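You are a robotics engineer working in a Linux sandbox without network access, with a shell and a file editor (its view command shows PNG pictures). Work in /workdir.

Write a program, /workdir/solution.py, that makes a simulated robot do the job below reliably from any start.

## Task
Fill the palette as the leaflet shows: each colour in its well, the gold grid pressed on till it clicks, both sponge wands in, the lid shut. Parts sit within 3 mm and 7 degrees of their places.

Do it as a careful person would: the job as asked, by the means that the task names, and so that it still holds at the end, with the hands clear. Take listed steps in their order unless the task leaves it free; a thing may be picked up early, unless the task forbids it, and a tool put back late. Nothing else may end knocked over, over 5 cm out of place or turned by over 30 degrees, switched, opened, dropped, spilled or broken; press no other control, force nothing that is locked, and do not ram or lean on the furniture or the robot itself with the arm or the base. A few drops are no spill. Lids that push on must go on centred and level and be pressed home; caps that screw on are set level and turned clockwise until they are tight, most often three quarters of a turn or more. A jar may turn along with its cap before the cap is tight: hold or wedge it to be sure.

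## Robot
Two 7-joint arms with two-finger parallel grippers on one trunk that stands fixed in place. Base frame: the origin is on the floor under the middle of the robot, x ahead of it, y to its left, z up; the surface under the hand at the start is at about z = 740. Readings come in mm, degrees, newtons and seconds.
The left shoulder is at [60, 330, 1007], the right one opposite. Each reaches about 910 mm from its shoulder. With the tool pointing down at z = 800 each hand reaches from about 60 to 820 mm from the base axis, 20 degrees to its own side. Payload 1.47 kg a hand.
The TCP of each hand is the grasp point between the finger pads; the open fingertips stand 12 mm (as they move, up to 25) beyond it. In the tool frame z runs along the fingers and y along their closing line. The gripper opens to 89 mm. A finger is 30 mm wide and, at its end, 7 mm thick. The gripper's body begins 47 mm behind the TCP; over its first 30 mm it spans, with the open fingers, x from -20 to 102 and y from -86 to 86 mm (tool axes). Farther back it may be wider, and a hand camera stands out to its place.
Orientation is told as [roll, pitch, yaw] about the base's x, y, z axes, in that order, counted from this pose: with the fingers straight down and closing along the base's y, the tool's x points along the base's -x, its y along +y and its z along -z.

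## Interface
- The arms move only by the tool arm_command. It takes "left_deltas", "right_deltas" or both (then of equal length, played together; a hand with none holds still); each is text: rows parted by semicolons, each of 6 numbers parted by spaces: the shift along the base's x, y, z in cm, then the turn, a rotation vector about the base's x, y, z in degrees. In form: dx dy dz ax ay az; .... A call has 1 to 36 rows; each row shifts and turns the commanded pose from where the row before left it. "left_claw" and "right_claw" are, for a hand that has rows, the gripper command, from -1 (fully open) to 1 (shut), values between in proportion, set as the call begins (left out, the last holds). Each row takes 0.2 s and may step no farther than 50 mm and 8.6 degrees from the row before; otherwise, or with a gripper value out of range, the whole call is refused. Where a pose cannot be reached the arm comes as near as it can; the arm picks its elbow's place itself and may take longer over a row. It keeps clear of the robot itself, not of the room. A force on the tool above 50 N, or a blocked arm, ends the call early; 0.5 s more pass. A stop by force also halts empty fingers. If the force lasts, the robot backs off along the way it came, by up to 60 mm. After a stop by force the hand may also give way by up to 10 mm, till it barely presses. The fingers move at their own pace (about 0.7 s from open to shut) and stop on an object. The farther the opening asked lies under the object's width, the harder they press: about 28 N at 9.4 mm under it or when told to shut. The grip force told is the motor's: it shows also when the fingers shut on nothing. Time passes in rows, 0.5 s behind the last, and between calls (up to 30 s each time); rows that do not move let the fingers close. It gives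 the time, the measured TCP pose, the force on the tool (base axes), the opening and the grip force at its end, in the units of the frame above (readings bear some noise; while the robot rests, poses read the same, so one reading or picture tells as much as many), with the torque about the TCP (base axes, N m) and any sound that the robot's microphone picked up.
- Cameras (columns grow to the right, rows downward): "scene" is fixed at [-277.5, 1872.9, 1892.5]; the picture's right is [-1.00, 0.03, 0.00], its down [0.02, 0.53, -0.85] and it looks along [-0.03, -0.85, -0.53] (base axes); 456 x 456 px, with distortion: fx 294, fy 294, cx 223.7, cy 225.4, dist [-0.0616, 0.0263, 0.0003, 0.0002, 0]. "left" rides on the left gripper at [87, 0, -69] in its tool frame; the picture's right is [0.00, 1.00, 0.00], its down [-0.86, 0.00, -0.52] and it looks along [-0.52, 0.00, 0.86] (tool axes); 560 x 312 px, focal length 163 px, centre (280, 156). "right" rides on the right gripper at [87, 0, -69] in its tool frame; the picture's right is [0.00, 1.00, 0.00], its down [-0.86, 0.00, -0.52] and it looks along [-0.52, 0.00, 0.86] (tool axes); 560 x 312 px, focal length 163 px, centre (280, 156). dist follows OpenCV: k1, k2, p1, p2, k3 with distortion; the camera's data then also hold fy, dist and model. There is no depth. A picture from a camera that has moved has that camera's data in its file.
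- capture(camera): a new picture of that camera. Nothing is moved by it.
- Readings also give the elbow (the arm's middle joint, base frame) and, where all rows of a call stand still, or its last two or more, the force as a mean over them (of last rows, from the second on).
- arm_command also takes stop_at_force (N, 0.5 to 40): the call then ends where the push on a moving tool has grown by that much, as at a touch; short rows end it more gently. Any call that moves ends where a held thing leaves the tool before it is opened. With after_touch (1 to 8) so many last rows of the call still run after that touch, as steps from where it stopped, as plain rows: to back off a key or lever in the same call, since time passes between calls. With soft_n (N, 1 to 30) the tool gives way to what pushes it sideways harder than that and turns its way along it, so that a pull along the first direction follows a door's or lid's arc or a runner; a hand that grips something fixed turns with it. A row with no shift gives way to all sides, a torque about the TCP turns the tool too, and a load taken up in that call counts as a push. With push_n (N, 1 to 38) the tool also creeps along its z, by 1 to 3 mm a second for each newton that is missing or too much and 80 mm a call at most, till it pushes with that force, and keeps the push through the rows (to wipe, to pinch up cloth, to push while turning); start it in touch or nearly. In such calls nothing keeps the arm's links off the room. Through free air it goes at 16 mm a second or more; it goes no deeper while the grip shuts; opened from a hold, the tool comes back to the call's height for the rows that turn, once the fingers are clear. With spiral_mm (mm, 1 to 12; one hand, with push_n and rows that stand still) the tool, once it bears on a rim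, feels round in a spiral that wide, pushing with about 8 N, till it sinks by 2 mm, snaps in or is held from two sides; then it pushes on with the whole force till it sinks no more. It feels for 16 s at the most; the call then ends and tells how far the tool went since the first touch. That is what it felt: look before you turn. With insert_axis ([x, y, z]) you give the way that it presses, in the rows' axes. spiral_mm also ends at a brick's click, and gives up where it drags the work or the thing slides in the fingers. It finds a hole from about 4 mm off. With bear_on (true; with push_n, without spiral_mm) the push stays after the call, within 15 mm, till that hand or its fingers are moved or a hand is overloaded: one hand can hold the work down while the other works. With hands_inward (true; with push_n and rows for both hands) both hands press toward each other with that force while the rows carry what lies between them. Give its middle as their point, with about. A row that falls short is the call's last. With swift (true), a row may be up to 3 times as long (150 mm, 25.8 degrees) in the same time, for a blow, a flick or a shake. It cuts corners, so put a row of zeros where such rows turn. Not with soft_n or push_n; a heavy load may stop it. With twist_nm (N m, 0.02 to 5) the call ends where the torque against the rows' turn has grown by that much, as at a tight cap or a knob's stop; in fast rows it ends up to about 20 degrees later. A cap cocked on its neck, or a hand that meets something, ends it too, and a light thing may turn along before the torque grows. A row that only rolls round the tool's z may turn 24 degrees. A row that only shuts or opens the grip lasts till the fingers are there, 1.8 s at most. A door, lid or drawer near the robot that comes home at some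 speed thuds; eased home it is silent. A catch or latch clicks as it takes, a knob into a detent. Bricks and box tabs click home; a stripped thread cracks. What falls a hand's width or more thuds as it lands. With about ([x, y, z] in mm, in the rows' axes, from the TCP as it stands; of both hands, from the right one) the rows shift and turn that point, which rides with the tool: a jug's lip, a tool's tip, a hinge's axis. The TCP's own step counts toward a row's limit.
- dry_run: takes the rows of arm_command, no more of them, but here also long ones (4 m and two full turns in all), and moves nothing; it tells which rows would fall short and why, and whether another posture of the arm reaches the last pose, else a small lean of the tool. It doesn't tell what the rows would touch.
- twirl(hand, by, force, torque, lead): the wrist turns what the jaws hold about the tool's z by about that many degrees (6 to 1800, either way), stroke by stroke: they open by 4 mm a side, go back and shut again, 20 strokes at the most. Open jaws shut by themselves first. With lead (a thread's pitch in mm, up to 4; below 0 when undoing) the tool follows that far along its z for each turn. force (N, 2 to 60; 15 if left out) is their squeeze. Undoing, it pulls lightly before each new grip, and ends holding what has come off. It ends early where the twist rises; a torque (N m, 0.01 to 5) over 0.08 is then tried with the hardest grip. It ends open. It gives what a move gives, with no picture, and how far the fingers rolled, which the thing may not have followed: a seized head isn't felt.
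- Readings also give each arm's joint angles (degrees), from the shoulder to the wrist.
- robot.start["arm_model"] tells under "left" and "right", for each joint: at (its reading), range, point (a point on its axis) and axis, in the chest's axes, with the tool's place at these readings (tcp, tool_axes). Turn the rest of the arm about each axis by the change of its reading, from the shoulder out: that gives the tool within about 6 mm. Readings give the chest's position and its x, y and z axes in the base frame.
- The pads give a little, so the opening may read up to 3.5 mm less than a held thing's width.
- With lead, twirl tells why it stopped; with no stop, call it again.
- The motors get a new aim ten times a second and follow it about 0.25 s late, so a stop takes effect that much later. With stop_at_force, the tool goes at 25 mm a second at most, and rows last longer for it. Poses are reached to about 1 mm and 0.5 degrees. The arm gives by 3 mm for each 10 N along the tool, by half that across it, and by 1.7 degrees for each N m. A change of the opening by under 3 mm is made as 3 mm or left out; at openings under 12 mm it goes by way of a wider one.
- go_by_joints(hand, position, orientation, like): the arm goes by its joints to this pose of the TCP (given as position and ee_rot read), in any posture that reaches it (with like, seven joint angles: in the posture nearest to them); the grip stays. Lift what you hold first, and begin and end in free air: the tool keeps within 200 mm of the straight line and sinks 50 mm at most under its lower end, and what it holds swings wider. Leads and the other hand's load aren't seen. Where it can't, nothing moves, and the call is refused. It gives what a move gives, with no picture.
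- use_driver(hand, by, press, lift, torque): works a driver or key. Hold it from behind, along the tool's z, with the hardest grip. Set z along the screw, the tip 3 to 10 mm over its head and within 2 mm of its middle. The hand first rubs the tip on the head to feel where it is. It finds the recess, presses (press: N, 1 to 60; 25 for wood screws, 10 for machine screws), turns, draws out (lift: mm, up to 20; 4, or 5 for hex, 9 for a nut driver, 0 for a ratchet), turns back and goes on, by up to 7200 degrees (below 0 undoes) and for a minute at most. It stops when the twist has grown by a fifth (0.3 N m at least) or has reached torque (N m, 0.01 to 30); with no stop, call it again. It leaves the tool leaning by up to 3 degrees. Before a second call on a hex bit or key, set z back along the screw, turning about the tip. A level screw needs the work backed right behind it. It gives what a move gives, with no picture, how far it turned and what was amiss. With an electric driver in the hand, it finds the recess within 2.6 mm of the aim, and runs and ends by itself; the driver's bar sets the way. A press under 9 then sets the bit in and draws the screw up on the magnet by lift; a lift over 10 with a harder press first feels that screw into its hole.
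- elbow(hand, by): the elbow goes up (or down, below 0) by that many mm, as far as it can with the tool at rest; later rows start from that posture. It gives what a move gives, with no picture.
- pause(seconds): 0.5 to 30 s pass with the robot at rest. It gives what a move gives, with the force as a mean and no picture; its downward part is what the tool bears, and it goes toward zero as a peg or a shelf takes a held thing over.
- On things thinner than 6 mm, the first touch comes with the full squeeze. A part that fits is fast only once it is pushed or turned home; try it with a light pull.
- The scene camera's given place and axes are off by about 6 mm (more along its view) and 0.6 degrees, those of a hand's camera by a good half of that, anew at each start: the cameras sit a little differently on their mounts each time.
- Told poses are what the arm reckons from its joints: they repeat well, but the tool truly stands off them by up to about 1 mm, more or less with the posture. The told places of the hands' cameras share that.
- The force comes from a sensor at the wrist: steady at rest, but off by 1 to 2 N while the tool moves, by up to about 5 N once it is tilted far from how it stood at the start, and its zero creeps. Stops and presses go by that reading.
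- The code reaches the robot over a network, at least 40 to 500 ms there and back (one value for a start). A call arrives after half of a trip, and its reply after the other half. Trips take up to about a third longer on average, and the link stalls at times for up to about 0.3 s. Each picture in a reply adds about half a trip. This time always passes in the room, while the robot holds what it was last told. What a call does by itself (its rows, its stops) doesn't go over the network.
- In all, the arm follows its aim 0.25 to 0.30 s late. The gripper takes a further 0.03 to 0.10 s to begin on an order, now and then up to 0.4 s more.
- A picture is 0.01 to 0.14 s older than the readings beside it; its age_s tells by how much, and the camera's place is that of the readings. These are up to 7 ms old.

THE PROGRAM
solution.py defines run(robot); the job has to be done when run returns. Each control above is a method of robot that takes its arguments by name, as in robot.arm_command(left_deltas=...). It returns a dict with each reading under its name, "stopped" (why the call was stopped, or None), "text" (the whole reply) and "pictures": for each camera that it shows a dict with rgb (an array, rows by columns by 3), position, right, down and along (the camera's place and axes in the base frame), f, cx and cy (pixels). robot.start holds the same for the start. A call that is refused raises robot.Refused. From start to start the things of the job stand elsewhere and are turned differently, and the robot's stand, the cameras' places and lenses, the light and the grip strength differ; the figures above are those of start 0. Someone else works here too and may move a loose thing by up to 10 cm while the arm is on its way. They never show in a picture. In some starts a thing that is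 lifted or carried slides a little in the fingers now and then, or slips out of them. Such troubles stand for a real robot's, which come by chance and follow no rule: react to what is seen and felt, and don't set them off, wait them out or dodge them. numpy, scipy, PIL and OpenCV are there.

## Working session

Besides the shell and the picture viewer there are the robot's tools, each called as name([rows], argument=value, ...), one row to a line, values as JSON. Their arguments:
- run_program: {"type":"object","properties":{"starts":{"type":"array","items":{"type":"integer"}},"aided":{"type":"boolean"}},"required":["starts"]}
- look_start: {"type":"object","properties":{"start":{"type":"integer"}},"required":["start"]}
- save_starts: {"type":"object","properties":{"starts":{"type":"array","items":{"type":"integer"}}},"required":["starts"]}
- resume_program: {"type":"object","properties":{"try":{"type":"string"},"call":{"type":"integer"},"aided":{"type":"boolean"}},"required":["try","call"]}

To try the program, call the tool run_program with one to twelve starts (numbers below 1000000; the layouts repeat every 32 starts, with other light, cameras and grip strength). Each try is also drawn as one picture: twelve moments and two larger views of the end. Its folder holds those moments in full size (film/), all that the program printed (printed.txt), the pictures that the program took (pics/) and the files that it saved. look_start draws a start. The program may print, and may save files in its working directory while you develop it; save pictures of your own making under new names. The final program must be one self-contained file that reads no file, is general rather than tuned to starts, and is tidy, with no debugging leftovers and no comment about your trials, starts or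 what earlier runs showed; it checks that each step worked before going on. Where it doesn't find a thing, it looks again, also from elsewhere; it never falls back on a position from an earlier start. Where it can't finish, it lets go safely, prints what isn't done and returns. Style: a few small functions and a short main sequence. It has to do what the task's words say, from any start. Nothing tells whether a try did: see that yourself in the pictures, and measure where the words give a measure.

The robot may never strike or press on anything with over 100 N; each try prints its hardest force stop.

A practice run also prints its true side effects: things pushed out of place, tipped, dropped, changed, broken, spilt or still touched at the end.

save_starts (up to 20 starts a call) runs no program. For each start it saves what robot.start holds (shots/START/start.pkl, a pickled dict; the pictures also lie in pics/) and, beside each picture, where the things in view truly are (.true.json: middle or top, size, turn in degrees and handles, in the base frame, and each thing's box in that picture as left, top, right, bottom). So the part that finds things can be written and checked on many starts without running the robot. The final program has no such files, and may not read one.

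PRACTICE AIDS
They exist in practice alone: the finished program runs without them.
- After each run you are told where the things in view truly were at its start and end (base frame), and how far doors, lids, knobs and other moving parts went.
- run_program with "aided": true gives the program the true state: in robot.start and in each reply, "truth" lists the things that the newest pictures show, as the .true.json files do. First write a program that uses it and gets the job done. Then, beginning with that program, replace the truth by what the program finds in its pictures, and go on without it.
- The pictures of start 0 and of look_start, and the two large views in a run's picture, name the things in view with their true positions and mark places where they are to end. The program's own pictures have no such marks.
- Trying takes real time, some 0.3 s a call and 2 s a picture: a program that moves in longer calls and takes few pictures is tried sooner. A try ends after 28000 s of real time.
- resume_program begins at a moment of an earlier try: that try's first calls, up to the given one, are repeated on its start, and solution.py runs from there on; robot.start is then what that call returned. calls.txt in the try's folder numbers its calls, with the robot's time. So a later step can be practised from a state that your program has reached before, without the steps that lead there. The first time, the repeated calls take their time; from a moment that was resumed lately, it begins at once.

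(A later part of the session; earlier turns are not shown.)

View /workdir/view/a.png

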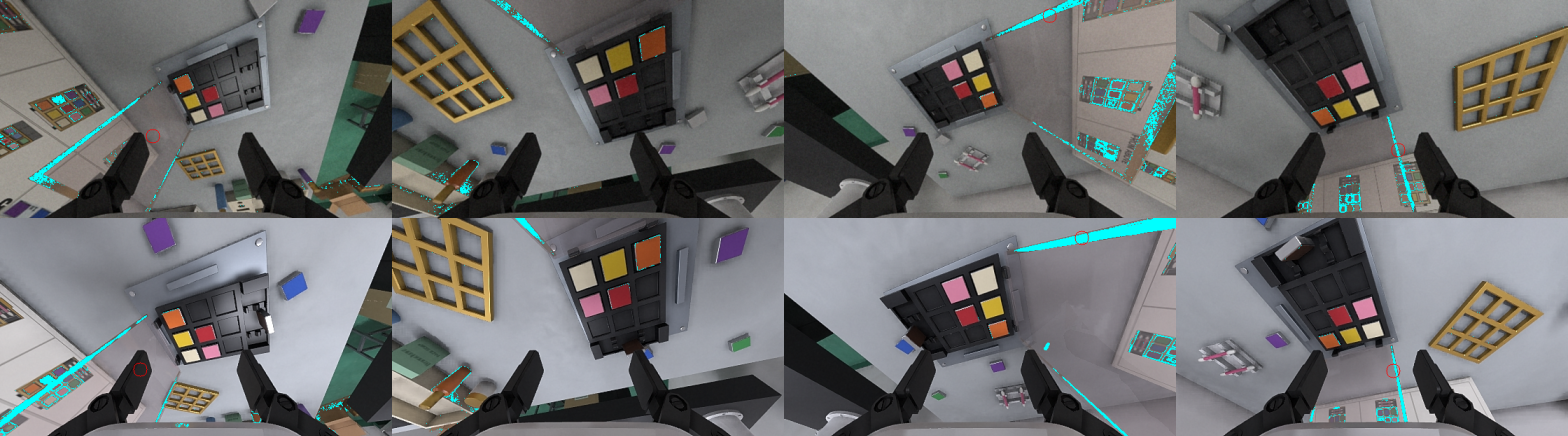

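```bash
cd /workdir && wc -l src/*.py && cat src/p1*.py src/p3*.py
```

```text
  146 src/p1_base.py
  323 src/p2_find.py
  236 src/p3_move.py
  163 src/p4_parts.py
  214 src/p5_bench.py
  378 src/p6_steps.py
 1460 total
"""Fills an eye shadow palette: nine colour pans, the gold grid, two sponge wands, then the lid.

Lengths are in mm and angles in degrees. A pose of a hand is (x, y, z, yaw, lean about x,
lean about y); a place of a thing is (x, y, z of its top, yaw), and its lean if it has one.
"""
import itertools
from contextlib import suppress
from functools import partial
from typing import NamedTuple

import cv2
import numpy as np
from scipy.ndimage import gaussian_filter1d
from scipy.optimize import least_squares
from scipy.spatial.transform import Rotation

DOWN = np.diag([-1.0, 1.0, -1.0])
SHOULDERS = {"left": np.array([60.0, 330.0, 1007.0]), "right": np.array([60.0, -330.0, 1007.0])}
TABLE = 740.0
CASE_TOP = TABLE + 12
PAN_HEIGHT = 8.0
PITCH = 38.0
OPEN = 89.0
HINGE = np.array([65.5, 0.0, 10.0])
LID_LENGTH = 165.0
LID_OPEN, LID_UPRIGHT = 112.0, 81.0


class Trouble(Exception):
    """A step went wrong and may be tried anew; the message says what."""


class Stuck(Exception):
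    """The job can't be finished; the message says why."""


def turn(*vector):
    return Rotation.from_rotvec(vector, degrees=True).as_matrix()


def dot(first, second):
    return (first * second).sum(-1, keepdims=True)


def unit(vectors):
    return vectors / np.linalg.norm(vectors, axis=-1, keepdims=True)


def wrap(angle, period=360.0):
    return (angle + period / 2) % period - period / 2


def at(place, x=0.0, y=0.0, z=0.0):
    """The point that lies at x, y, z in the axes of a place."""
    return place[:3] + turn(0, 0, place[3]) @ (x, y, z)


def make_pose(point, yaw, lean=(0.0, 0.0)):
    return np.array([*point[:3], yaw, *lean[:2]], float)


def axes_of(pose):
    """The tool's axes at one pose or at many."""
    angles = np.reshape(pose, (-1, 6))[:, [4, 5, 3]]
    lean, yaw = (Rotation.from_rotvec(angles * part, degrees=True) for part in ((1, 1, 0), (0, 0, 1)))
    return ((lean * yaw).as_matrix() @ DOWN).reshape(*np.shape(pose)[:-1], 3, 3)


def tip_of(opening):
    """How far the fingertips stand beyond the TCP."""
    return np.interp(opening, (0, 8, 28, 36, 45, 60, 89), (24.7, 25.2, 25.4, 24.8, 24.0, 21.4, 12.9))


def hand_blocks(opening):
    """The hand as blocks (x from, to, y from, to, z from, to) in the tool's axes."""
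    half, tip = opening / 2, tip_of(opening)
    finger = [(-15, 15, half, half + width, tip - back, tip - front)
              for width, front, back in ((8, 0, 12), (12, 12, 38), (19, 38, 54), (32, 54, 62), (46, 62, 105))]
    mirrored = [(a, b, -d, -c, e, f) for a, b, c, d, e, f in finger]
    body = [(-25, 25, -53, 53, -85, -47), (-37, 37, -53, 53, -135, -85), (-55, -35, -17, 17, -120, -80),
            (20, 108, -17, 17, -100, -64), (-41, 41, -24, 24, -290, -135), (-24, 24, -41, 41, -290, -135)]
    return np.array(finger + mirrored + body, float)


class View:
    """A picture of a hand's camera, with the geometry to measure in it."""

    def __init__(self, picture, tcp, tool, opening, mount=np.zeros(6)):
        self.rgb = np.asarray(picture["rgb"], np.float32)
        self.told = np.array(picture["position"], float)
        self.told_axes = np.array([picture["right"], picture["down"], picture["along"]], float).T
        self.focal, self.middle = picture["f"], np.array([picture["cx"], picture["cy"]]) - 0.5
        self.tcp, self.tool, self.opening = tcp, tool, opening
        self.set_mount(mount)
        self.free = self.beside_hand()
        self.tone = np.log((self.rgb + 8) / (self.bench_colour() + 8))

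    def set_mount(self, mount):
        """Corrects the camera's told place by a shift and a turn in its own axes."""
        self.eye = self.told + self.told_axes @ mount[:3]
        self.axes = self.told_axes @ turn(*mount[3:])

    def project(self, points):
        local = (points - self.eye) @ self.axes
        return self.middle + self.focal * local[..., :2] / np.maximum(local[..., 2:], 1e-3)

    def lift(self, pixels, height):
        """Where the rays through pixels meet a level plane."""
        flat = (np.asarray(pixels, float) - self.middle) / self.focal
        rays = np.concatenate([flat, np.ones_like(flat[..., :1])], -1) @ self.axes.T
        return self.eye + rays * (height - self.eye[2]) / np.minimum(rays[..., 2:], -1e-3)

    def beside_hand(self):
        """1 in the pixels that the hand does not hide, else 0."""
        free = np.ones(self.rgb.shape[:2], np.uint8)
        for block in hand_blocks(self.opening)[:11]:
            corners = np.array(list(itertools.product(*block.reshape(3, 2))))
            pixels = self.project(self.tcp + corners @ self.tool.T)
            cv2.fillConvexPoly(free, cv2.convexHull(pixels.round().astype(np.int32)), 0)
        return free

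    def bench_colour(self):
        """The colour of the bare bench: the commonest tint among the lighter pixels that show it."""
        pixels = np.stack(np.mgrid[:self.rgb.shape[0]:3, :self.rgb.shape[1]:3][::-1], -1)
        spots = self.lift(pixels, TABLE)
        near = (self.free[::3, ::3] > 0) & (np.linalg.norm(spots - self.eye, axis=-1) < 2.2 * (self.eye[2] - TABLE) + 60)
        colours = self.rgb[::3, ::3][near]
        colours = colours[colours.sum(1) > 0.6 * np.percentile(colours.sum(1), 80)]
        logs = np.log(colours + 8)
        tints = logs - logs.mean(1, keepdims=True)
        apart = np.linalg.norm(tints - np.median(tints, 0), axis=1)
        return np.median(colours[apart <= np.median(apart)], 0)

    def sample(self, points, marks=None):
        """The tones (log colour against the bench's) or other marks at a mesh of points, and which are in sight."""
        pixels = self.project(points).astype(np.float32)
        values = cv2.remap(self.tone if marks is None else np.float32(marks), pixels, None, cv2.INTER_LINEAR)
        seen = cv2.remap(self.free, pixels, None, cv2.INTER_NEAREST) > 0
        return values, seen & ((points - self.eye) @ self.axes[:, 2] > 5)


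def mesh(place, half_x, half_y, step):
    """Level points round a place, x along the rows' count and y along the columns'."""
    x, y = np.meshgrid(np.arange(-half_x, half_x + step / 2, step), np.arange(-half_y, half_y + step / 2, step),
                       indexing="ij")
    return place[:3] + np.stack([x, y, 0 * x], -1) @ turn(0, 0, place[3]).T
def posture(side, poses):
    """With the elbow up: the arm's stretch, how far its last joint is from its end, and how far its wrist bends down."""
    tool = axes_of(poses)
    fingers = tool[..., 2]
    wrist = poses[..., :3] - 247 * fingers - SHOULDERS[side]
    forearm = wrist
    for _ in range(3):
        offset = unit(forearm - fingers * dot(forearm, fingers))
        offset = offset * np.sign(dot(offset, wrist))
        line = wrist - 76 * offset
        span = np.linalg.norm(line, axis=-1, keepdims=True)
        bend = np.arccos(np.clip((span ** 2 + 351 ** 2 - 298 ** 2) / (702 * span), -1, 1)) + 0.22
        up = unit(np.array([0, 0, 1]) - line * line[..., 2:] / span ** 2)
        forearm = np.cos(bend) * line / span - np.sin(bend) * up
    roll = np.degrees(np.arctan2(dot(np.cross(tool[..., 0], offset), fingers), dot(tool[..., 0], offset)))[..., 0]
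    guess = poses[..., 3] - middle_yaw(side, poses)
    crook = np.degrees(np.arcsin(-dot(fingers, np.sin(bend) * line / span + np.cos(bend) * up)))[..., 0]
    return span[..., 0], 180 - np.abs(guess + wrap(roll - guess)), crook


def within_reach(side, poses, least_slack=8.0):
    span, slack, crook = posture(side, poses)
    return (span < 642) & (span > 190) & (slack > least_slack) & (crook > -15)


def middle_yaw(side, points):
    """The yaw at which the last joint is in the middle of its range."""
    away = points[..., :2] - SHOULDERS[side][:2]
    return np.degrees(np.arctan2(away[..., 1], away[..., 0])) + (180 if side == "left" else -180)


def for_arm(side, pose):
    """The same pose, its yaw counted so that the last joint is inside its range."""
    middle = middle_yaw(side, pose)
    return make_pose(pose, middle + wrap(pose[3] - middle), pose[4:])


def between(start, goal, stride=40.0):
    """Poses from behind the start to the goal, each a short row from the last."""
    change = goal - start
    count = max(np.linalg.norm(change[:3]) / stride, (abs(change[3]) + np.linalg.norm(change[4:])) / 8, 1)
    return np.linspace(start, goal, int(np.ceil(count)) + 1)[1:]


def along(poses, stride=40.0):
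    return np.concatenate([between(a, b, stride) for a, b in zip(poses, poses[1:])])


def block(place, x, y, z, axes=None):
    """A box as (middle, axes, half sizes), from its spans in the axes of a place."""
    axes = turn(0, 0, place[3]) @ (np.eye(3) if axes is None else axes)
    spans = np.array([x, y, z], float)
    return place[:3] + axes @ spans.mean(1), axes, np.ptp(spans, axis=1) / 2


def gaps(poses, parts, boxes):
    """The least gap at each pose between the hand's blocks and the boxes, by separating axes."""
    poses = np.atleast_2d(poses)
    middles, frames, halves = (np.array(column) for column in zip(*boxes))
    tool = axes_of(poses)
    ours, theirs = np.broadcast_arrays(tool.swapaxes(1, 2)[:, None], frames.swapaxes(1, 2)[None])
    crossed = unit(np.cross(ours[:, :, :, None], theirs[:, :, None]).reshape(*ours.shape[:2], 9, 3) + 1e-9)
    lines = np.concatenate([ours, theirs, crossed], 2)
    in_tool = lines @ tool[:, None]
    spans = parts.reshape(-1, 3, 2)
    apart = in_tool @ spans.mean(2).T + lines @ (poses[:, None, :3] - middles)[..., None]
    widths = np.abs(in_tool) @ np.ptp(spans, axis=2).T / 2 + np.abs(lines @ frames) @ halves[..., None]
    return (np.abs(apart) - widths).max(2).min((1, 2))


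class Arm:
    """The joints of an arm, to foresee where its elbow goes."""

    def __init__(self, start, side):
        model, chest = start["arm_model"][side], np.array(start["chest axes"]).T
        self.zero, self.ranges = np.array(model["at"]), np.array(model["range"])
        self.points = np.array([*model["point"], model["tcp"]]) @ chest.T + start["chest position"]
        self.lines = unit(np.array(model["axis"]) @ chest.T)
        self.tool = chest @ np.array(model["tool_axes"]).T
        self.elbow_bound = -np.inf

    def forward(self, joints):
        """A point and the direction of each joint's axis, the TCP as the last point, and the tool's axes."""
        points, lines, tool = self.points.copy(), self.lines.copy(), self.tool
        swings = Rotation.from_rotvec(self.lines * (joints - self.zero)[:, None], degrees=True).as_matrix()
        for index in reversed(range(7)):
            points[index:] = points[index] + (points[index:] - points[index]) @ swings[index].T
            lines[index:], tool = lines[index:] @ swings[index].T, swings[index] @ tool
        return points, lines, tool

    def solve(self, joints, pose, third=None):
        """The joints at a pose nearby, reached with the least motion or with a given angle of the third."""
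        goal = axes_of(pose)
        for _ in range(3 if third is None else 14):
            points, lines, tool = self.forward(joints)
            rates = np.vstack([np.cross(lines, points[7] - points[:7]).T, lines.T])
            miss = np.r_[pose[:3] - points[7], Rotation.from_matrix(goal @ tool.T).as_rotvec()]
            if third is not None:
                rates, miss = np.vstack([rates, np.eye(7)[2]]), np.r_[miss, np.clip(np.radians(third - joints[2]), -0.2, 0.2)]
            joints = joints + np.degrees(np.clip(np.linalg.lstsq(rates, miss, rcond=None)[0], -0.5, 0.5))
        return joints

    def good_for(self, joints, poses):
        """Through how many of the poses the joints stay in their ranges and the elbow up and off the wall."""
        for count, pose in enumerate(poses):
            joints = self.solve(joints, pose)
            inside = np.all((joints > self.ranges[:, 0] + 3) & (joints < self.ranges[:, 1] - 3))
            if not inside or abs(joints[2]) > 50 or self.forward(joints)[0][3, 1] < self.elbow_bound:
                return count
        return len(poses)


class Hand:
    """One arm with its gripper and camera."""

    def __init__(self, robot, side):
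        self.robot, self.side, self.reply = robot, side, robot.start
        self.arm = Arm(robot.start, side)
        self.mount = np.zeros(6)
        self.load = None
        self.sounds = ""
        self.aim = self.pose()

    def read(self, name):
        return np.array(self.reply[f"{self.side}_{name}"], float)

    def opening(self):
        return float(self.read("grip_width"))

    def tool(self):
        return Rotation.from_euler("xyz", self.read("ee_rot"), degrees=True).as_matrix() @ DOWN

    def pose(self):
        """The measured pose, its yaw counted on through whole turns as the last joint tells."""
        point, tool = self.read("position"), self.tool()
        sideways = np.cross((0, 0, -1), tool[:, 2])
        lean = unit(sideways + 1e-12) * np.degrees(np.arcsin(np.linalg.norm(sideways)))
        level = turn(*-lean) @ tool
        guess = middle_yaw(self.side, point) + (1 if self.side == "left" else -1) * self.read("joint angles")[6]
        return make_pose(point, guess + wrap(np.degrees(np.arctan2(-level[0, 1], level[1, 1])) - guess), lean)

    def blocks(self, opening=None):
        return hand_blocks(self.opening() if opening is None else opening)

    def room(self, poses, boxes, opening=None):
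        """The least gap at each pose between the boxes and the hand with its load, opened as now or as given."""
        room = gaps(poses, np.vstack([self.blocks(), self.blocks(opening)]), boxes)
        if self.load is None:
            return room
        part, grip = self.load
        twist, blocks = part.load(grip)
        return np.minimum(room, gaps(np.add(poses, (0, 0, 0, twist, 0, 0)), blocks, boxes))

    def rows(self, poses):
        poses = np.array([self.aim, *poses])
        axes = axes_of(poses)
        turns = Rotation.from_matrix(axes[1:] @ axes[:-1].swapaxes(1, 2)).as_rotvec(degrees=True)
        rows = np.hstack([np.diff(poses[:, :3], axis=0) / 10, turns])
        return {f"{self.side}_deltas": "; ".join(" ".join(f"{value:.4f}" for value in row) for row in rows)}

    def play(self, poses, opening=None, **options):
        """One call of the arm. Tells whether it was stopped."""
        if opening is not None:
            options[f"{self.side}_claw"] = float(np.clip(1 - opening / 44.5, -1, 1))
        try:
            self.reply = self.robot.arm_command(**self.rows(poses), **options)
        except self.robot.Refused as refusal:
            raise Trouble(f"a move of the {self.side} hand was refused: {refusal}") from refusal
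        self.sounds += str(self.reply.get("heard", ""))
        miss = self.pose() - poses[-1]
        arrived = not self.reply["stopped"] and np.abs(miss).max() < 2.5
        self.aim = poses[-1] + 0.25 * miss if arrived else self.pose()
        return bool(self.reply["stopped"])

    def follow(self, goals, opening=None, stride=40.0):
        """Goes through the goals in straight lines, and on again where the arm fell short."""
        poses = list(along([self.aim, *goals], stride))
        setbacks = 0
        while poses:
            part, poses = poses[:34], poses[34:]
            if self.play([*part, part[-1]], opening):
                raise Trouble(f"the {self.side} hand was {self.reply['stopped'].split(';')[0]}")
            if np.abs(self.aim - part[-1]).max() > 2.5:
                setbacks += 1
                if setbacks > 3:
                    raise Trouble(f"the {self.side} hand fell short of a pose")
                nearest = np.argmin([np.linalg.norm(pose - self.aim) for pose in part])
                poses = [*between(self.aim, part[nearest], stride), *part[nearest + 1:], *poses]

    def settle(self, goal):
        """Goes to a pose nearby as exactly as the arm can."""
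        self.follow([goal], stride=12.0)
        for _ in range(2):
            miss = goal - self.pose()
            if np.abs(miss[:4]).max() > 0.45:
                self.play([self.aim + miss] * 2)

    def touch(self, goal, force=3.0):
        """Creeps down toward the goal. Tells whether something was touched first; the hand then leans on it lightly."""
        touched = self.play(between(self.aim, goal, max(1.5, np.linalg.norm((goal - self.aim)[:3]) / 35)), stop_at_force=force)
        if touched:
            self.play([self.aim - (0, 0, 1.2, 0, 0, 0)])
        return touched

    def draw_back(self, distance):
        """Backs off along the fingers."""
        self.follow([self.aim - (*distance * self.tool()[:, 2], 0, 0, 0)], stride=12.0)

    def grip(self, opening):
        self.play([self.aim] * 3, opening)
        return self.opening()

    def good_for(self, poses):
        return self.arm.good_for(self.read("joint angles"), poses)

    def swivel(self, poses):
        """Swings the elbow, with the tool at rest in free air, to suit the poses that come next."""
        postures = [self.arm.solve(self.read("joint angles"), self.aim, third) for third in (0, -12, 12, -25, 25, -40, 40)]
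        joints = max(postures, key=lambda joints: self.arm.good_for(joints, [self.aim, *poses]))
        try:
            self.reply = self.robot.go_by_joints(hand=self.side, position=self.read("position").tolist(),
                                                 orientation=self.read("ee_rot").tolist(), like=joints.tolist())
        except self.robot.Refused:
            return
        self.aim = self.pose()

    def prepare(self, goals):
        poses = along([self.aim, *goals], 15.0)
        if self.good_for(poses) < len(poses):
            self.swivel(poses)

    def view_of(self, reply):
        return View(reply["pictures"][self.side], self.read("position"), self.tool(), self.opening(), self.mount)

    def look(self):
        return self.view_of(self.robot.capture(camera=self.side))
```

```bash
cd /workdir && cat src/p2*.py
```

```text
DARKNESS, GOLDNESS = np.full(3, -1 / 3), np.array([0.6, 0.4, -1.0])


def merged(views, marks, points):
    """One map of the marks of several views, at a mesh of points. The nearest view counts most."""
    total, count = 0, 1e-9
    for view, own in zip(views, marks):
        values, seen = view.sample(points, own)
        weight = seen * (100 / np.linalg.norm(points - view.eye, axis=-1)) ** 4
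        total, count = total + weight * values, count + weight
    return np.float32(total / count)


def best_match(marks, points, pattern, yaws, reach=132, allowed=True):
    """How well, and at which place, a pattern fits a map of marks best.

    The pattern is a function of x and y. It gives masks, each above 0 where the marks should be high.
    """
    step = np.linalg.norm(points[1, 0] - points[0, 0])
    best = (-np.inf, None)
    for yaw in yaws:
        local = mesh(np.array([0, 0, 0, -yaw]), reach, reach, step)
        fits = [cv2.filter2D(marks, -1, np.float32(mask / np.abs(mask).sum()), borderType=cv2.BORDER_CONSTANT)
                for mask in pattern(local[..., 0], local[..., 1])]
        fit = allowed * (np.min(fits, 0) + np.mean(fits, 0)) / 2
        if fit.max() > best[0]:
            best = (fit.max(), np.array([*points[np.unravel_index(fit.argmax(), fit.shape)], yaw]))
    return best


def case_pattern(x, y):
    outside = np.maximum(np.abs(x + 16.5) - 77.5, np.abs(y) - 61)
    return [(outside < 0) - 1.0 * ((outside > 6) & (outside < 34))]


def spot_case(views):
    """Roughly where the black case's middle well is, or None."""
    points = mesh(np.array([540, 0, CASE_TOP, 0]), 360, 480, 3)
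    dark = merged(views, [np.sign(view.tone @ DARKNESS - 0.65) for view in views], points)
    fit, place = best_match(dark, points, case_pattern, range(-20, 21, 4))
    return place if fit > 0.6 else None


COLOURS = {"cream": (0.22, 0.16, 0.01), "yellow": (0.30, 0.12, -1.03), "orange": (0.25, -0.39, -1.03),
           "pink": (0.30, -0.16, -0.01), "red": (0.03, -1.10, -0.98), "brown": (-0.48, -0.83, -1.00),
           "green": (-0.78, -0.19, -0.69), "blue": (-0.95, -0.58, 0.03), "purple": (-0.35, -0.80, -0.14)}
SHADES = {**COLOURS, "bench": (0, 0, 0), "black": (-1.1, -1.12, -1.11), "gold": (0.1, -0.13, -0.76),
          "handle": (0.06, -0.56, -0.30)}


def unlikeness(tones, shade):
    """How far tones are from a shade, seen directly or through the clear lid. Brightness counts little."""
    weights = np.float32(np.eye(3) - 0.28)
    veiled = [np.log((1 - veil) * np.exp(shade) + veil * np.array([0.84, 0.77, 0.76])) for veil in (0, 0.36, 0.52)]
    return np.min([np.linalg.norm((tones - np.float32(tone)) @ weights, axis=-1) for tone in veiled], 0)


def likeness(tones, name):
    """From -1 to 1: how much nearer tones are to one shade than to any other."""
    own = unlikeness(tones, SHADES[name])
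    other = np.min([unlikeness(tones, shade) for key, shade in SHADES.items() if key != name], 0)
    return (other - own) / (other + own)


def greyness(tones):
    """High on light grey things like a pan's back, low on dark and coloured ones."""
    return np.clip(tones.mean(-1) - np.ptp(tones, axis=-1), -0.5, 0.25)


def name_of(tone):
    """The pan colour that a tone is, or None."""
    misses = {name: unlikeness(tone, shade) for name, shade in {**COLOURS, None: (0, 0, 0)}.items()}
    name = min(misses, key=misses.get)
    return name if misses[name] < 0.15 else None


def in_local(place, points):
    return (points[..., :3] - place[:3]) @ turn(0, 0, place[3])


def on_bench(case, point):
    """Whether a point is in the working space between the bench's edge, the wall, the bottles and the leaflet."""
    x, y, _ = np.moveaxis(in_local(case, point), -1, 0)
    return (x > -255) & (x < 215) & (y > -410) & (y < 345)


def fit_pan(view, guess, colour):
    """The place of a pan of this colour that covers the guessed point, or None."""
    points = mesh(np.array([*guess[:3], 0]), 32, 32, 0.5)
    tones, seen = view.sample(points)
    offsets = (points - guess[:3]) @ (1, 1j, 0)
    core, ring = seen & (np.abs(offsets) < 6), seen & (np.abs(np.abs(offsets) - 22) < 2)
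    if not (core.any() and ring.any()):
        return None
    tints = np.exp(tones) - np.exp(tones).mean(-1, keepdims=True)
    inside, outside = np.median(tints[core], 0), np.median(tints[ring], 0)
    if np.linalg.norm(inside) < 1.2 * np.linalg.norm(outside):
        return None
    cover = (tints - outside) @ (inside - outside) / np.sum((inside - outside) ** 2)
    patches = cv2.connectedComponents(np.uint8(cv2.GaussianBlur(cover, (0, 0), 1) > 0.5))[1]
    patch = (patches == np.median(patches[core])) & (patches > 0)
    if not 500 < patch.sum() / 4 < 900 or seen[patch].mean() < 0.97:
        return None
    middle = offsets[patch].mean()
    if abs(middle) > 7 or name_of(np.median(tones[np.abs(offsets - middle) < 7], 0)) != colour:
        return None
    spokes = offsets[patch] - middle
    oblong, square = (np.sum(spokes ** power) / np.sum(np.abs(spokes) ** power) for power in (2, 4))
    if abs(oblong) > 0.16 or abs(square) < 0.2:
        return None
    return np.array([guess[0] + middle.real, guess[1] + middle.imag, guess[2], np.angle(-square, deg=True) / 4])


def find_pans(view, case, colours=COLOURS, height=TABLE + PAN_HEIGHT):
    """The pans that a view shows whole, by colour."""
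    smooth, found = cv2.GaussianBlur(view.tone, (0, 0), 0.8), {}
    bare = unlikeness(smooth, (0, 0, 0))
    for colour in colours:
        alike = view.free & (unlikeness(smooth, COLOURS[colour]) < np.minimum(bare, 0.16))
        _, _, sizes, middles = cv2.connectedComponentsWithStats(cv2.morphologyEx(alike, cv2.MORPH_OPEN, np.ones((3, 3))))
        for index in np.argsort(-sizes[1:, cv2.CC_STAT_AREA]) + 1:
            guess = view.lift(middles[index], height)
            if on_bench(case, guess) and np.linalg.norm(guess - view.eye) < 480:
                place = fit_pan(view, guess, colour)
                if place is not None:
                    found[colour] = place
                    break
    return found


def calibrate(views, sightings):
    """Finds how the camera really sits on its hand, from pans that several of its views show."""
    names = sorted({colour for found in sightings for colour in found})
    pixels = [{colour: view.project(place[:3]) for colour, place in found.items()} for view, found in zip(views, sightings)]

    def misses(unknowns):
        spots = dict(zip(names, unknowns[6:].reshape(-1, 2)))
        result = [unknowns[:3] / 12, unknowns[3:6] / 1.5]
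        for view, found in zip(views, pixels):
            view.set_mount(unknowns[:6])
            result += [view.project(np.array([*spots[colour], TABLE + PAN_HEIGHT])) - pixel for colour, pixel in found.items()]
        return np.concatenate(result)

    spots = [np.median([found[colour][:2] for found in sightings if colour in found], 0) for colour in names]
    mount = least_squares(misses, np.r_[np.zeros(6), np.ravel(spots)], loss="cauchy", f_scale=0.5).x[:6]
    for view in views:
        view.set_mount(mount)
    return mount


def edge_marks(x, y, z=0.0, sides="+x -x +y -y"):
    """Points along some sides of a level rectangle, each with its outward direction."""
    marks = []
    for side in sides.split():
        sign, spans = float(side[0] + "1"), (x, y) if side[1] == "x" else (y, x)
        for run in np.arange(spans[1][0] + 4, spans[1][1] - 3.9, 3.0):
            mark = np.array([[spans[0][int(sign > 0)], run, z], [sign, 0, 0]])
            marks.append((mark if side[1] == "x" else mark[:, [1, 0, 2]]).ravel())
    return np.array(marks)


WELLS = [(x, y) for x in (PITCH, 0, -PITCH) for y in (PITCH, 0, -PITCH)]
CASE_EDGES = np.vstack([edge_marks((-56, 61), (-61.1, 61.1), 0, "+y -y"), edge_marks((-91, -61), (-61, 61), 8, "+y -y")]
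                       + [edge_marks((-56, 60.9), span, 0, "+x") for span in ((-62, -44), (-33, 33), (44, 62))])
GRID_EDGES = np.vstack([edge_marks((-61, 61), (-61, 61))]
                       + [edge_marks((x - 15.2, x + 15.2), (y - 15.2, y + 15.2)) * (1, 1, 1, -1, -1, 1) for x, y in WELLS])


def edge_shifts(view, pose, edges, quality, span):
    """How far out a view shows each edge mark of a thing at a pose, and how that changes with the pose."""
    axes, offsets = axes_of(pose) @ DOWN, np.arange(-span, span + 0.1, 0.25)
    arms, normals = edges[:, :3] @ axes.T, edges[:, 3:] @ axes.T
    rays = pose[:3] + arms - view.eye
    tones, seen = view.sample(pose[:3] + arms[:, None] + normals[:, None] * offsets[:, None])
    fall = -gaussian_filter1d(np.exp(tones) @ quality, 2, axis=1, order=1, mode="nearest")
    peak = np.maximum(fall - 0.6 * fall.max(1, keepdims=True), 1e-9)
    shifts = np.where(fall.max(1) > 0.006, peak @ offsets / peak.sum(1), 50)
    pulls = normals - axes[:, 2] * dot(normals, rays) / dot(axes[:, 2], rays)
    usable = seen.all(1) & (dot(normals, rays)[:, 0] > 0)
    return shifts[usable], np.c_[pulls, np.radians(np.cross(arms, pulls))[:, [2, 0, 1]]][usable]


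def fit_edges(views, place, edges, quality, level=True):
    """Refines a place by those of a thing's top edges that stand against what lies behind it, or gives None.

    The quality weighs red, green and blue so that it is higher on the thing. For a thing that need not be level,
    the height is fitted too and the lean is added to the place.
    """
    pose, free = make_pose(place, place[3]), [0, 1, 3] if level else list(range(6))
    for span in (5.0, 5.0, 2.5) if level else (8.0, 6.0, 5.0, 4.0, 2.5):
        shifts, rates = map(np.concatenate, zip(*(edge_shifts(view, pose, edges, quality, span) for view in views)))
        rates, change = rates[:, free], np.zeros(len(free))
        for scale in (4, 2, 1, 0.6, 0.6):
            weighted = rates.T / (1 + ((shifts - rates @ change) / scale) ** 2)
            change = np.linalg.solve(weighted @ rates + 0.01 * np.eye(len(free)), weighted @ shifts)
        pose[free] += change
    agreed = np.abs(shifts - rates @ change) < 1.2
    firm = np.linalg.eigvalsh(rates[agreed].T @ rates[agreed])[0] > 2.5
    return pose[:free[-1] + 1] if firm and agreed.mean() > 0.55 else None


def grid_pattern(x, y):
    outside = np.maximum(np.abs(x), np.abs(y)) - 61
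    hole = np.maximum(np.abs(wrap(x, PITCH)), np.abs(wrap(y, PITCH)))
    return [(outside < 0) * ((hole > 15) - 1.0 * (hole < 10)) - 0.5 * ((outside > 8) & (outside < 16))]


def find_grid(views, case, height=TABLE + 8):
    """The place of the gold grid if it lies level, or None."""
    points = mesh(np.array([*at(case, -20, -30)[:2], height - 3, 0]), 270, 400, 2.5)
    gold = merged(views, [np.sign(view.tone @ GOLDNESS - 0.3) for view in views], points)
    fit, place = best_match(gold, points, grid_pattern, range(0, 90, 4))
    if fit < 0.5:
        return None
    place[2] = height
    return fit_edges(sorted(views, key=lambda view: np.linalg.norm(view.eye - place[:3]))[:3], place, GRID_EDGES, GOLDNESS)


def oblong_pattern(half_x, half_y):
    """A pattern with one mask for each side of a rectangle: a band inside it against a band outside."""
    def pattern(x, y):
        sides = ((x, y, half_x, half_y), (-x, y, half_x, half_y), (y, x, half_y, half_x), (-y, x, half_y, half_x))
        for out, run, half, span in sides:
            inner, outer = ((np.abs(run) < span - 1) & (out > low) & (out < high)
                            for low, high in ((max(half - 7.5, 1 - half), half - 1), (half + 0.5, half + 3.5)))
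            yield inner / inner.sum() - outer / outer.sum()
    return pattern


def sweep(views, marks, near, allowed, pattern, reach, yaws, least, rise=2):
    """The place round a point where a pattern fits best, at whichever height the views agree on it, or None."""
    meshes = (mesh(np.array([*near[:2], height, 0]), reach + 120, reach + 120, rise / 2)
              for height in np.arange(TABLE + 4, TABLE + 31, rise))
    fit, place = max((best_match(merged(views, marks, points), points, pattern, yaws, reach, allowed(points))
                      for points in meshes), key=lambda match: match[0])
    return place if fit > least else None


def find_upright(views, marks, near, allowed):
    """The place of a pan that stands or leans on its edge, with x the way that its colour faces, or None."""
    points = mesh(np.array([*near[:2], TABLE + 16, 0]), 120, 120, 1)
    shown = [cv2.blur(np.float32(merged([view], [own], points) > 0.3), (15, 15)) for view, own in zip(views, marks)]
    total = sum(shown) * allowed(points)
    best = np.unravel_index(total.argmax(), total.shape)
    facing = sum(area[best] * unit(view.eye - points[best]) for view, area in zip(views, shown))
    return np.array([*points[best][:2], TABLE + 28, np.degrees(np.arctan2(facing[1], facing[0]))]) if total.max() > 0.6 else None


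def pinkness(tones):
    """About 1 on a wand's handle and 0 on grey, white and gold things."""
    return np.clip(np.exp(tones) @ (1.0, -1.9, 0.9) / 0.65, 0, 1)


def fit_wand(view, guess):
    """The place of the wand whose handle passes the guessed point, with its axis as the place's z, or None."""
    points = mesh(np.array([*guess[:3], 0]), 46, 46, 0.5)
    tones, seen = view.sample(points)
    offsets, pink = (points - guess[:3]) @ (1, 1j, 0), cv2.GaussianBlur(np.float32(pinkness(tones)), (0, 0), 1)
    best = np.where(np.abs(offsets) < 5, pink, 0)
    patches = cv2.connectedComponents(np.uint8(pink > 0.5 * best.max()))[1]
    patch = patches == patches.flat[best.argmax()]
    middle = offsets[patch].mean()
    heading = np.exp(0.5j * np.angle(np.sum((offsets[patch] - middle) ** 2)))
    spokes = (offsets[patch] - middle) / heading
    length, width = 12 ** 0.5 * spokes.real.std(), 12 ** 0.5 * spokes.imag.std()
    if best.max() < 0.3 or not (47 < length < 62 and width < 12) or seen[patch].mean() < 0.97:
        return None
    slant = (guess[:3] - view.eye) @ (1, 1j, 0) / heading / (view.eye[2] - guess[2])
    middle -= (2.5 * slant.real + 1j * slant.imag) * heading
    return np.array([guess[0] + middle.real, guess[1] + middle.imag, guess[2], np.angle(heading, deg=True)])


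def find_wands(view, case, height=TABLE + 15):
    alike = view.free & (unlikeness(cv2.GaussianBlur(view.tone, (0, 0), 0.6), SHADES["handle"]) < 0.16)
    _, _, sizes, middles = cv2.connectedComponentsWithStats(alike)
    found = []
    for guess in view.lift(middles[1:][sizes[1:, cv2.CC_STAT_AREA] > 12], height):
        place = fit_wand(view, guess) if on_bench(case, guess) and np.linalg.norm(guess - view.eye) < 420 else None
        if place is not None and all(np.linalg.norm(place[:2] - other[:2]) > 4 for other in found):
            found.append(place)
    return found


def find_leaflet(views, case):
    """The middle of the leaflet's foot, where the bench meets its white paper."""
    best = (0, None)
    for yaw in case[3] + np.arange(-8, 9, 2):
        points = mesh(np.array([*at(case, 230, 0, -12), yaw]), 50, 140, 2)
        rise = 0
        for view in views:
            tones, seen = view.sample(points)
            rise += np.clip(gaussian_filter1d(tones[..., 0], 1.5, axis=0, order=1), -0.05, 0.05) * (seen & seen[::-1])
        rise = rise.mean(1)
        if rise.max() > best[0]:
            best = (rise.max(), np.array([*points[rise.argmax(), 70], yaw]))
    return best[1]


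def colour_ends(view, point, direction, half_width):
    """How far from a point, in a direction, the coloured face under it ends. None if it is not coloured."""
    runs, across = np.arange(-9, 9.1, 0.25), np.linspace(-half_width, half_width, 9)
    tones, _ = view.sample(point + runs[:, None, None] * direction + across[:, None] * view.tool[:, 1])
    tints = (np.exp(tones) - np.exp(tones).mean(-1, keepdims=True)).mean(1)
    inside = tints[:12].mean(0)
    if np.linalg.norm(inside) < 0.03:
        return None
    fall = -gaussian_filter1d(tints @ inside, 2, order=1, mode="nearest")
    peak = np.maximum(fall - 0.6 * fall.max(), 1e-12)
    return peak @ runs / peak.sum()


def lid_edge(case, angle, y=0.0):
    return at(case, *HINGE + turn(0, angle, 0) @ (-LID_LENGTH, y, 0))


def lid_angle(view, case):
    """How far the lid stands open, by the gold tab in the middle of its edge. None if the tab is not in sight."""
    angles, across = np.arange(60, 125, 0.5), np.arange(-42, 43, 4)
    tones, seen = view.sample(np.array([[lid_edge(case, angle, y) for y in across] for angle in angles]))
    gold = np.clip(tones @ GOLDNESS, 0, 0.7)
    tab, rim = ((gold * seen)[:, part].sum(1) / (seen[:, part].sum(1) + 1) for part in (abs(across) < 20, abs(across) > 24))
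    fit = gaussian_filter1d(tab - rim, 1.5)
    return angles[fit.argmax()] if fit.max() > 0.1 else None
```

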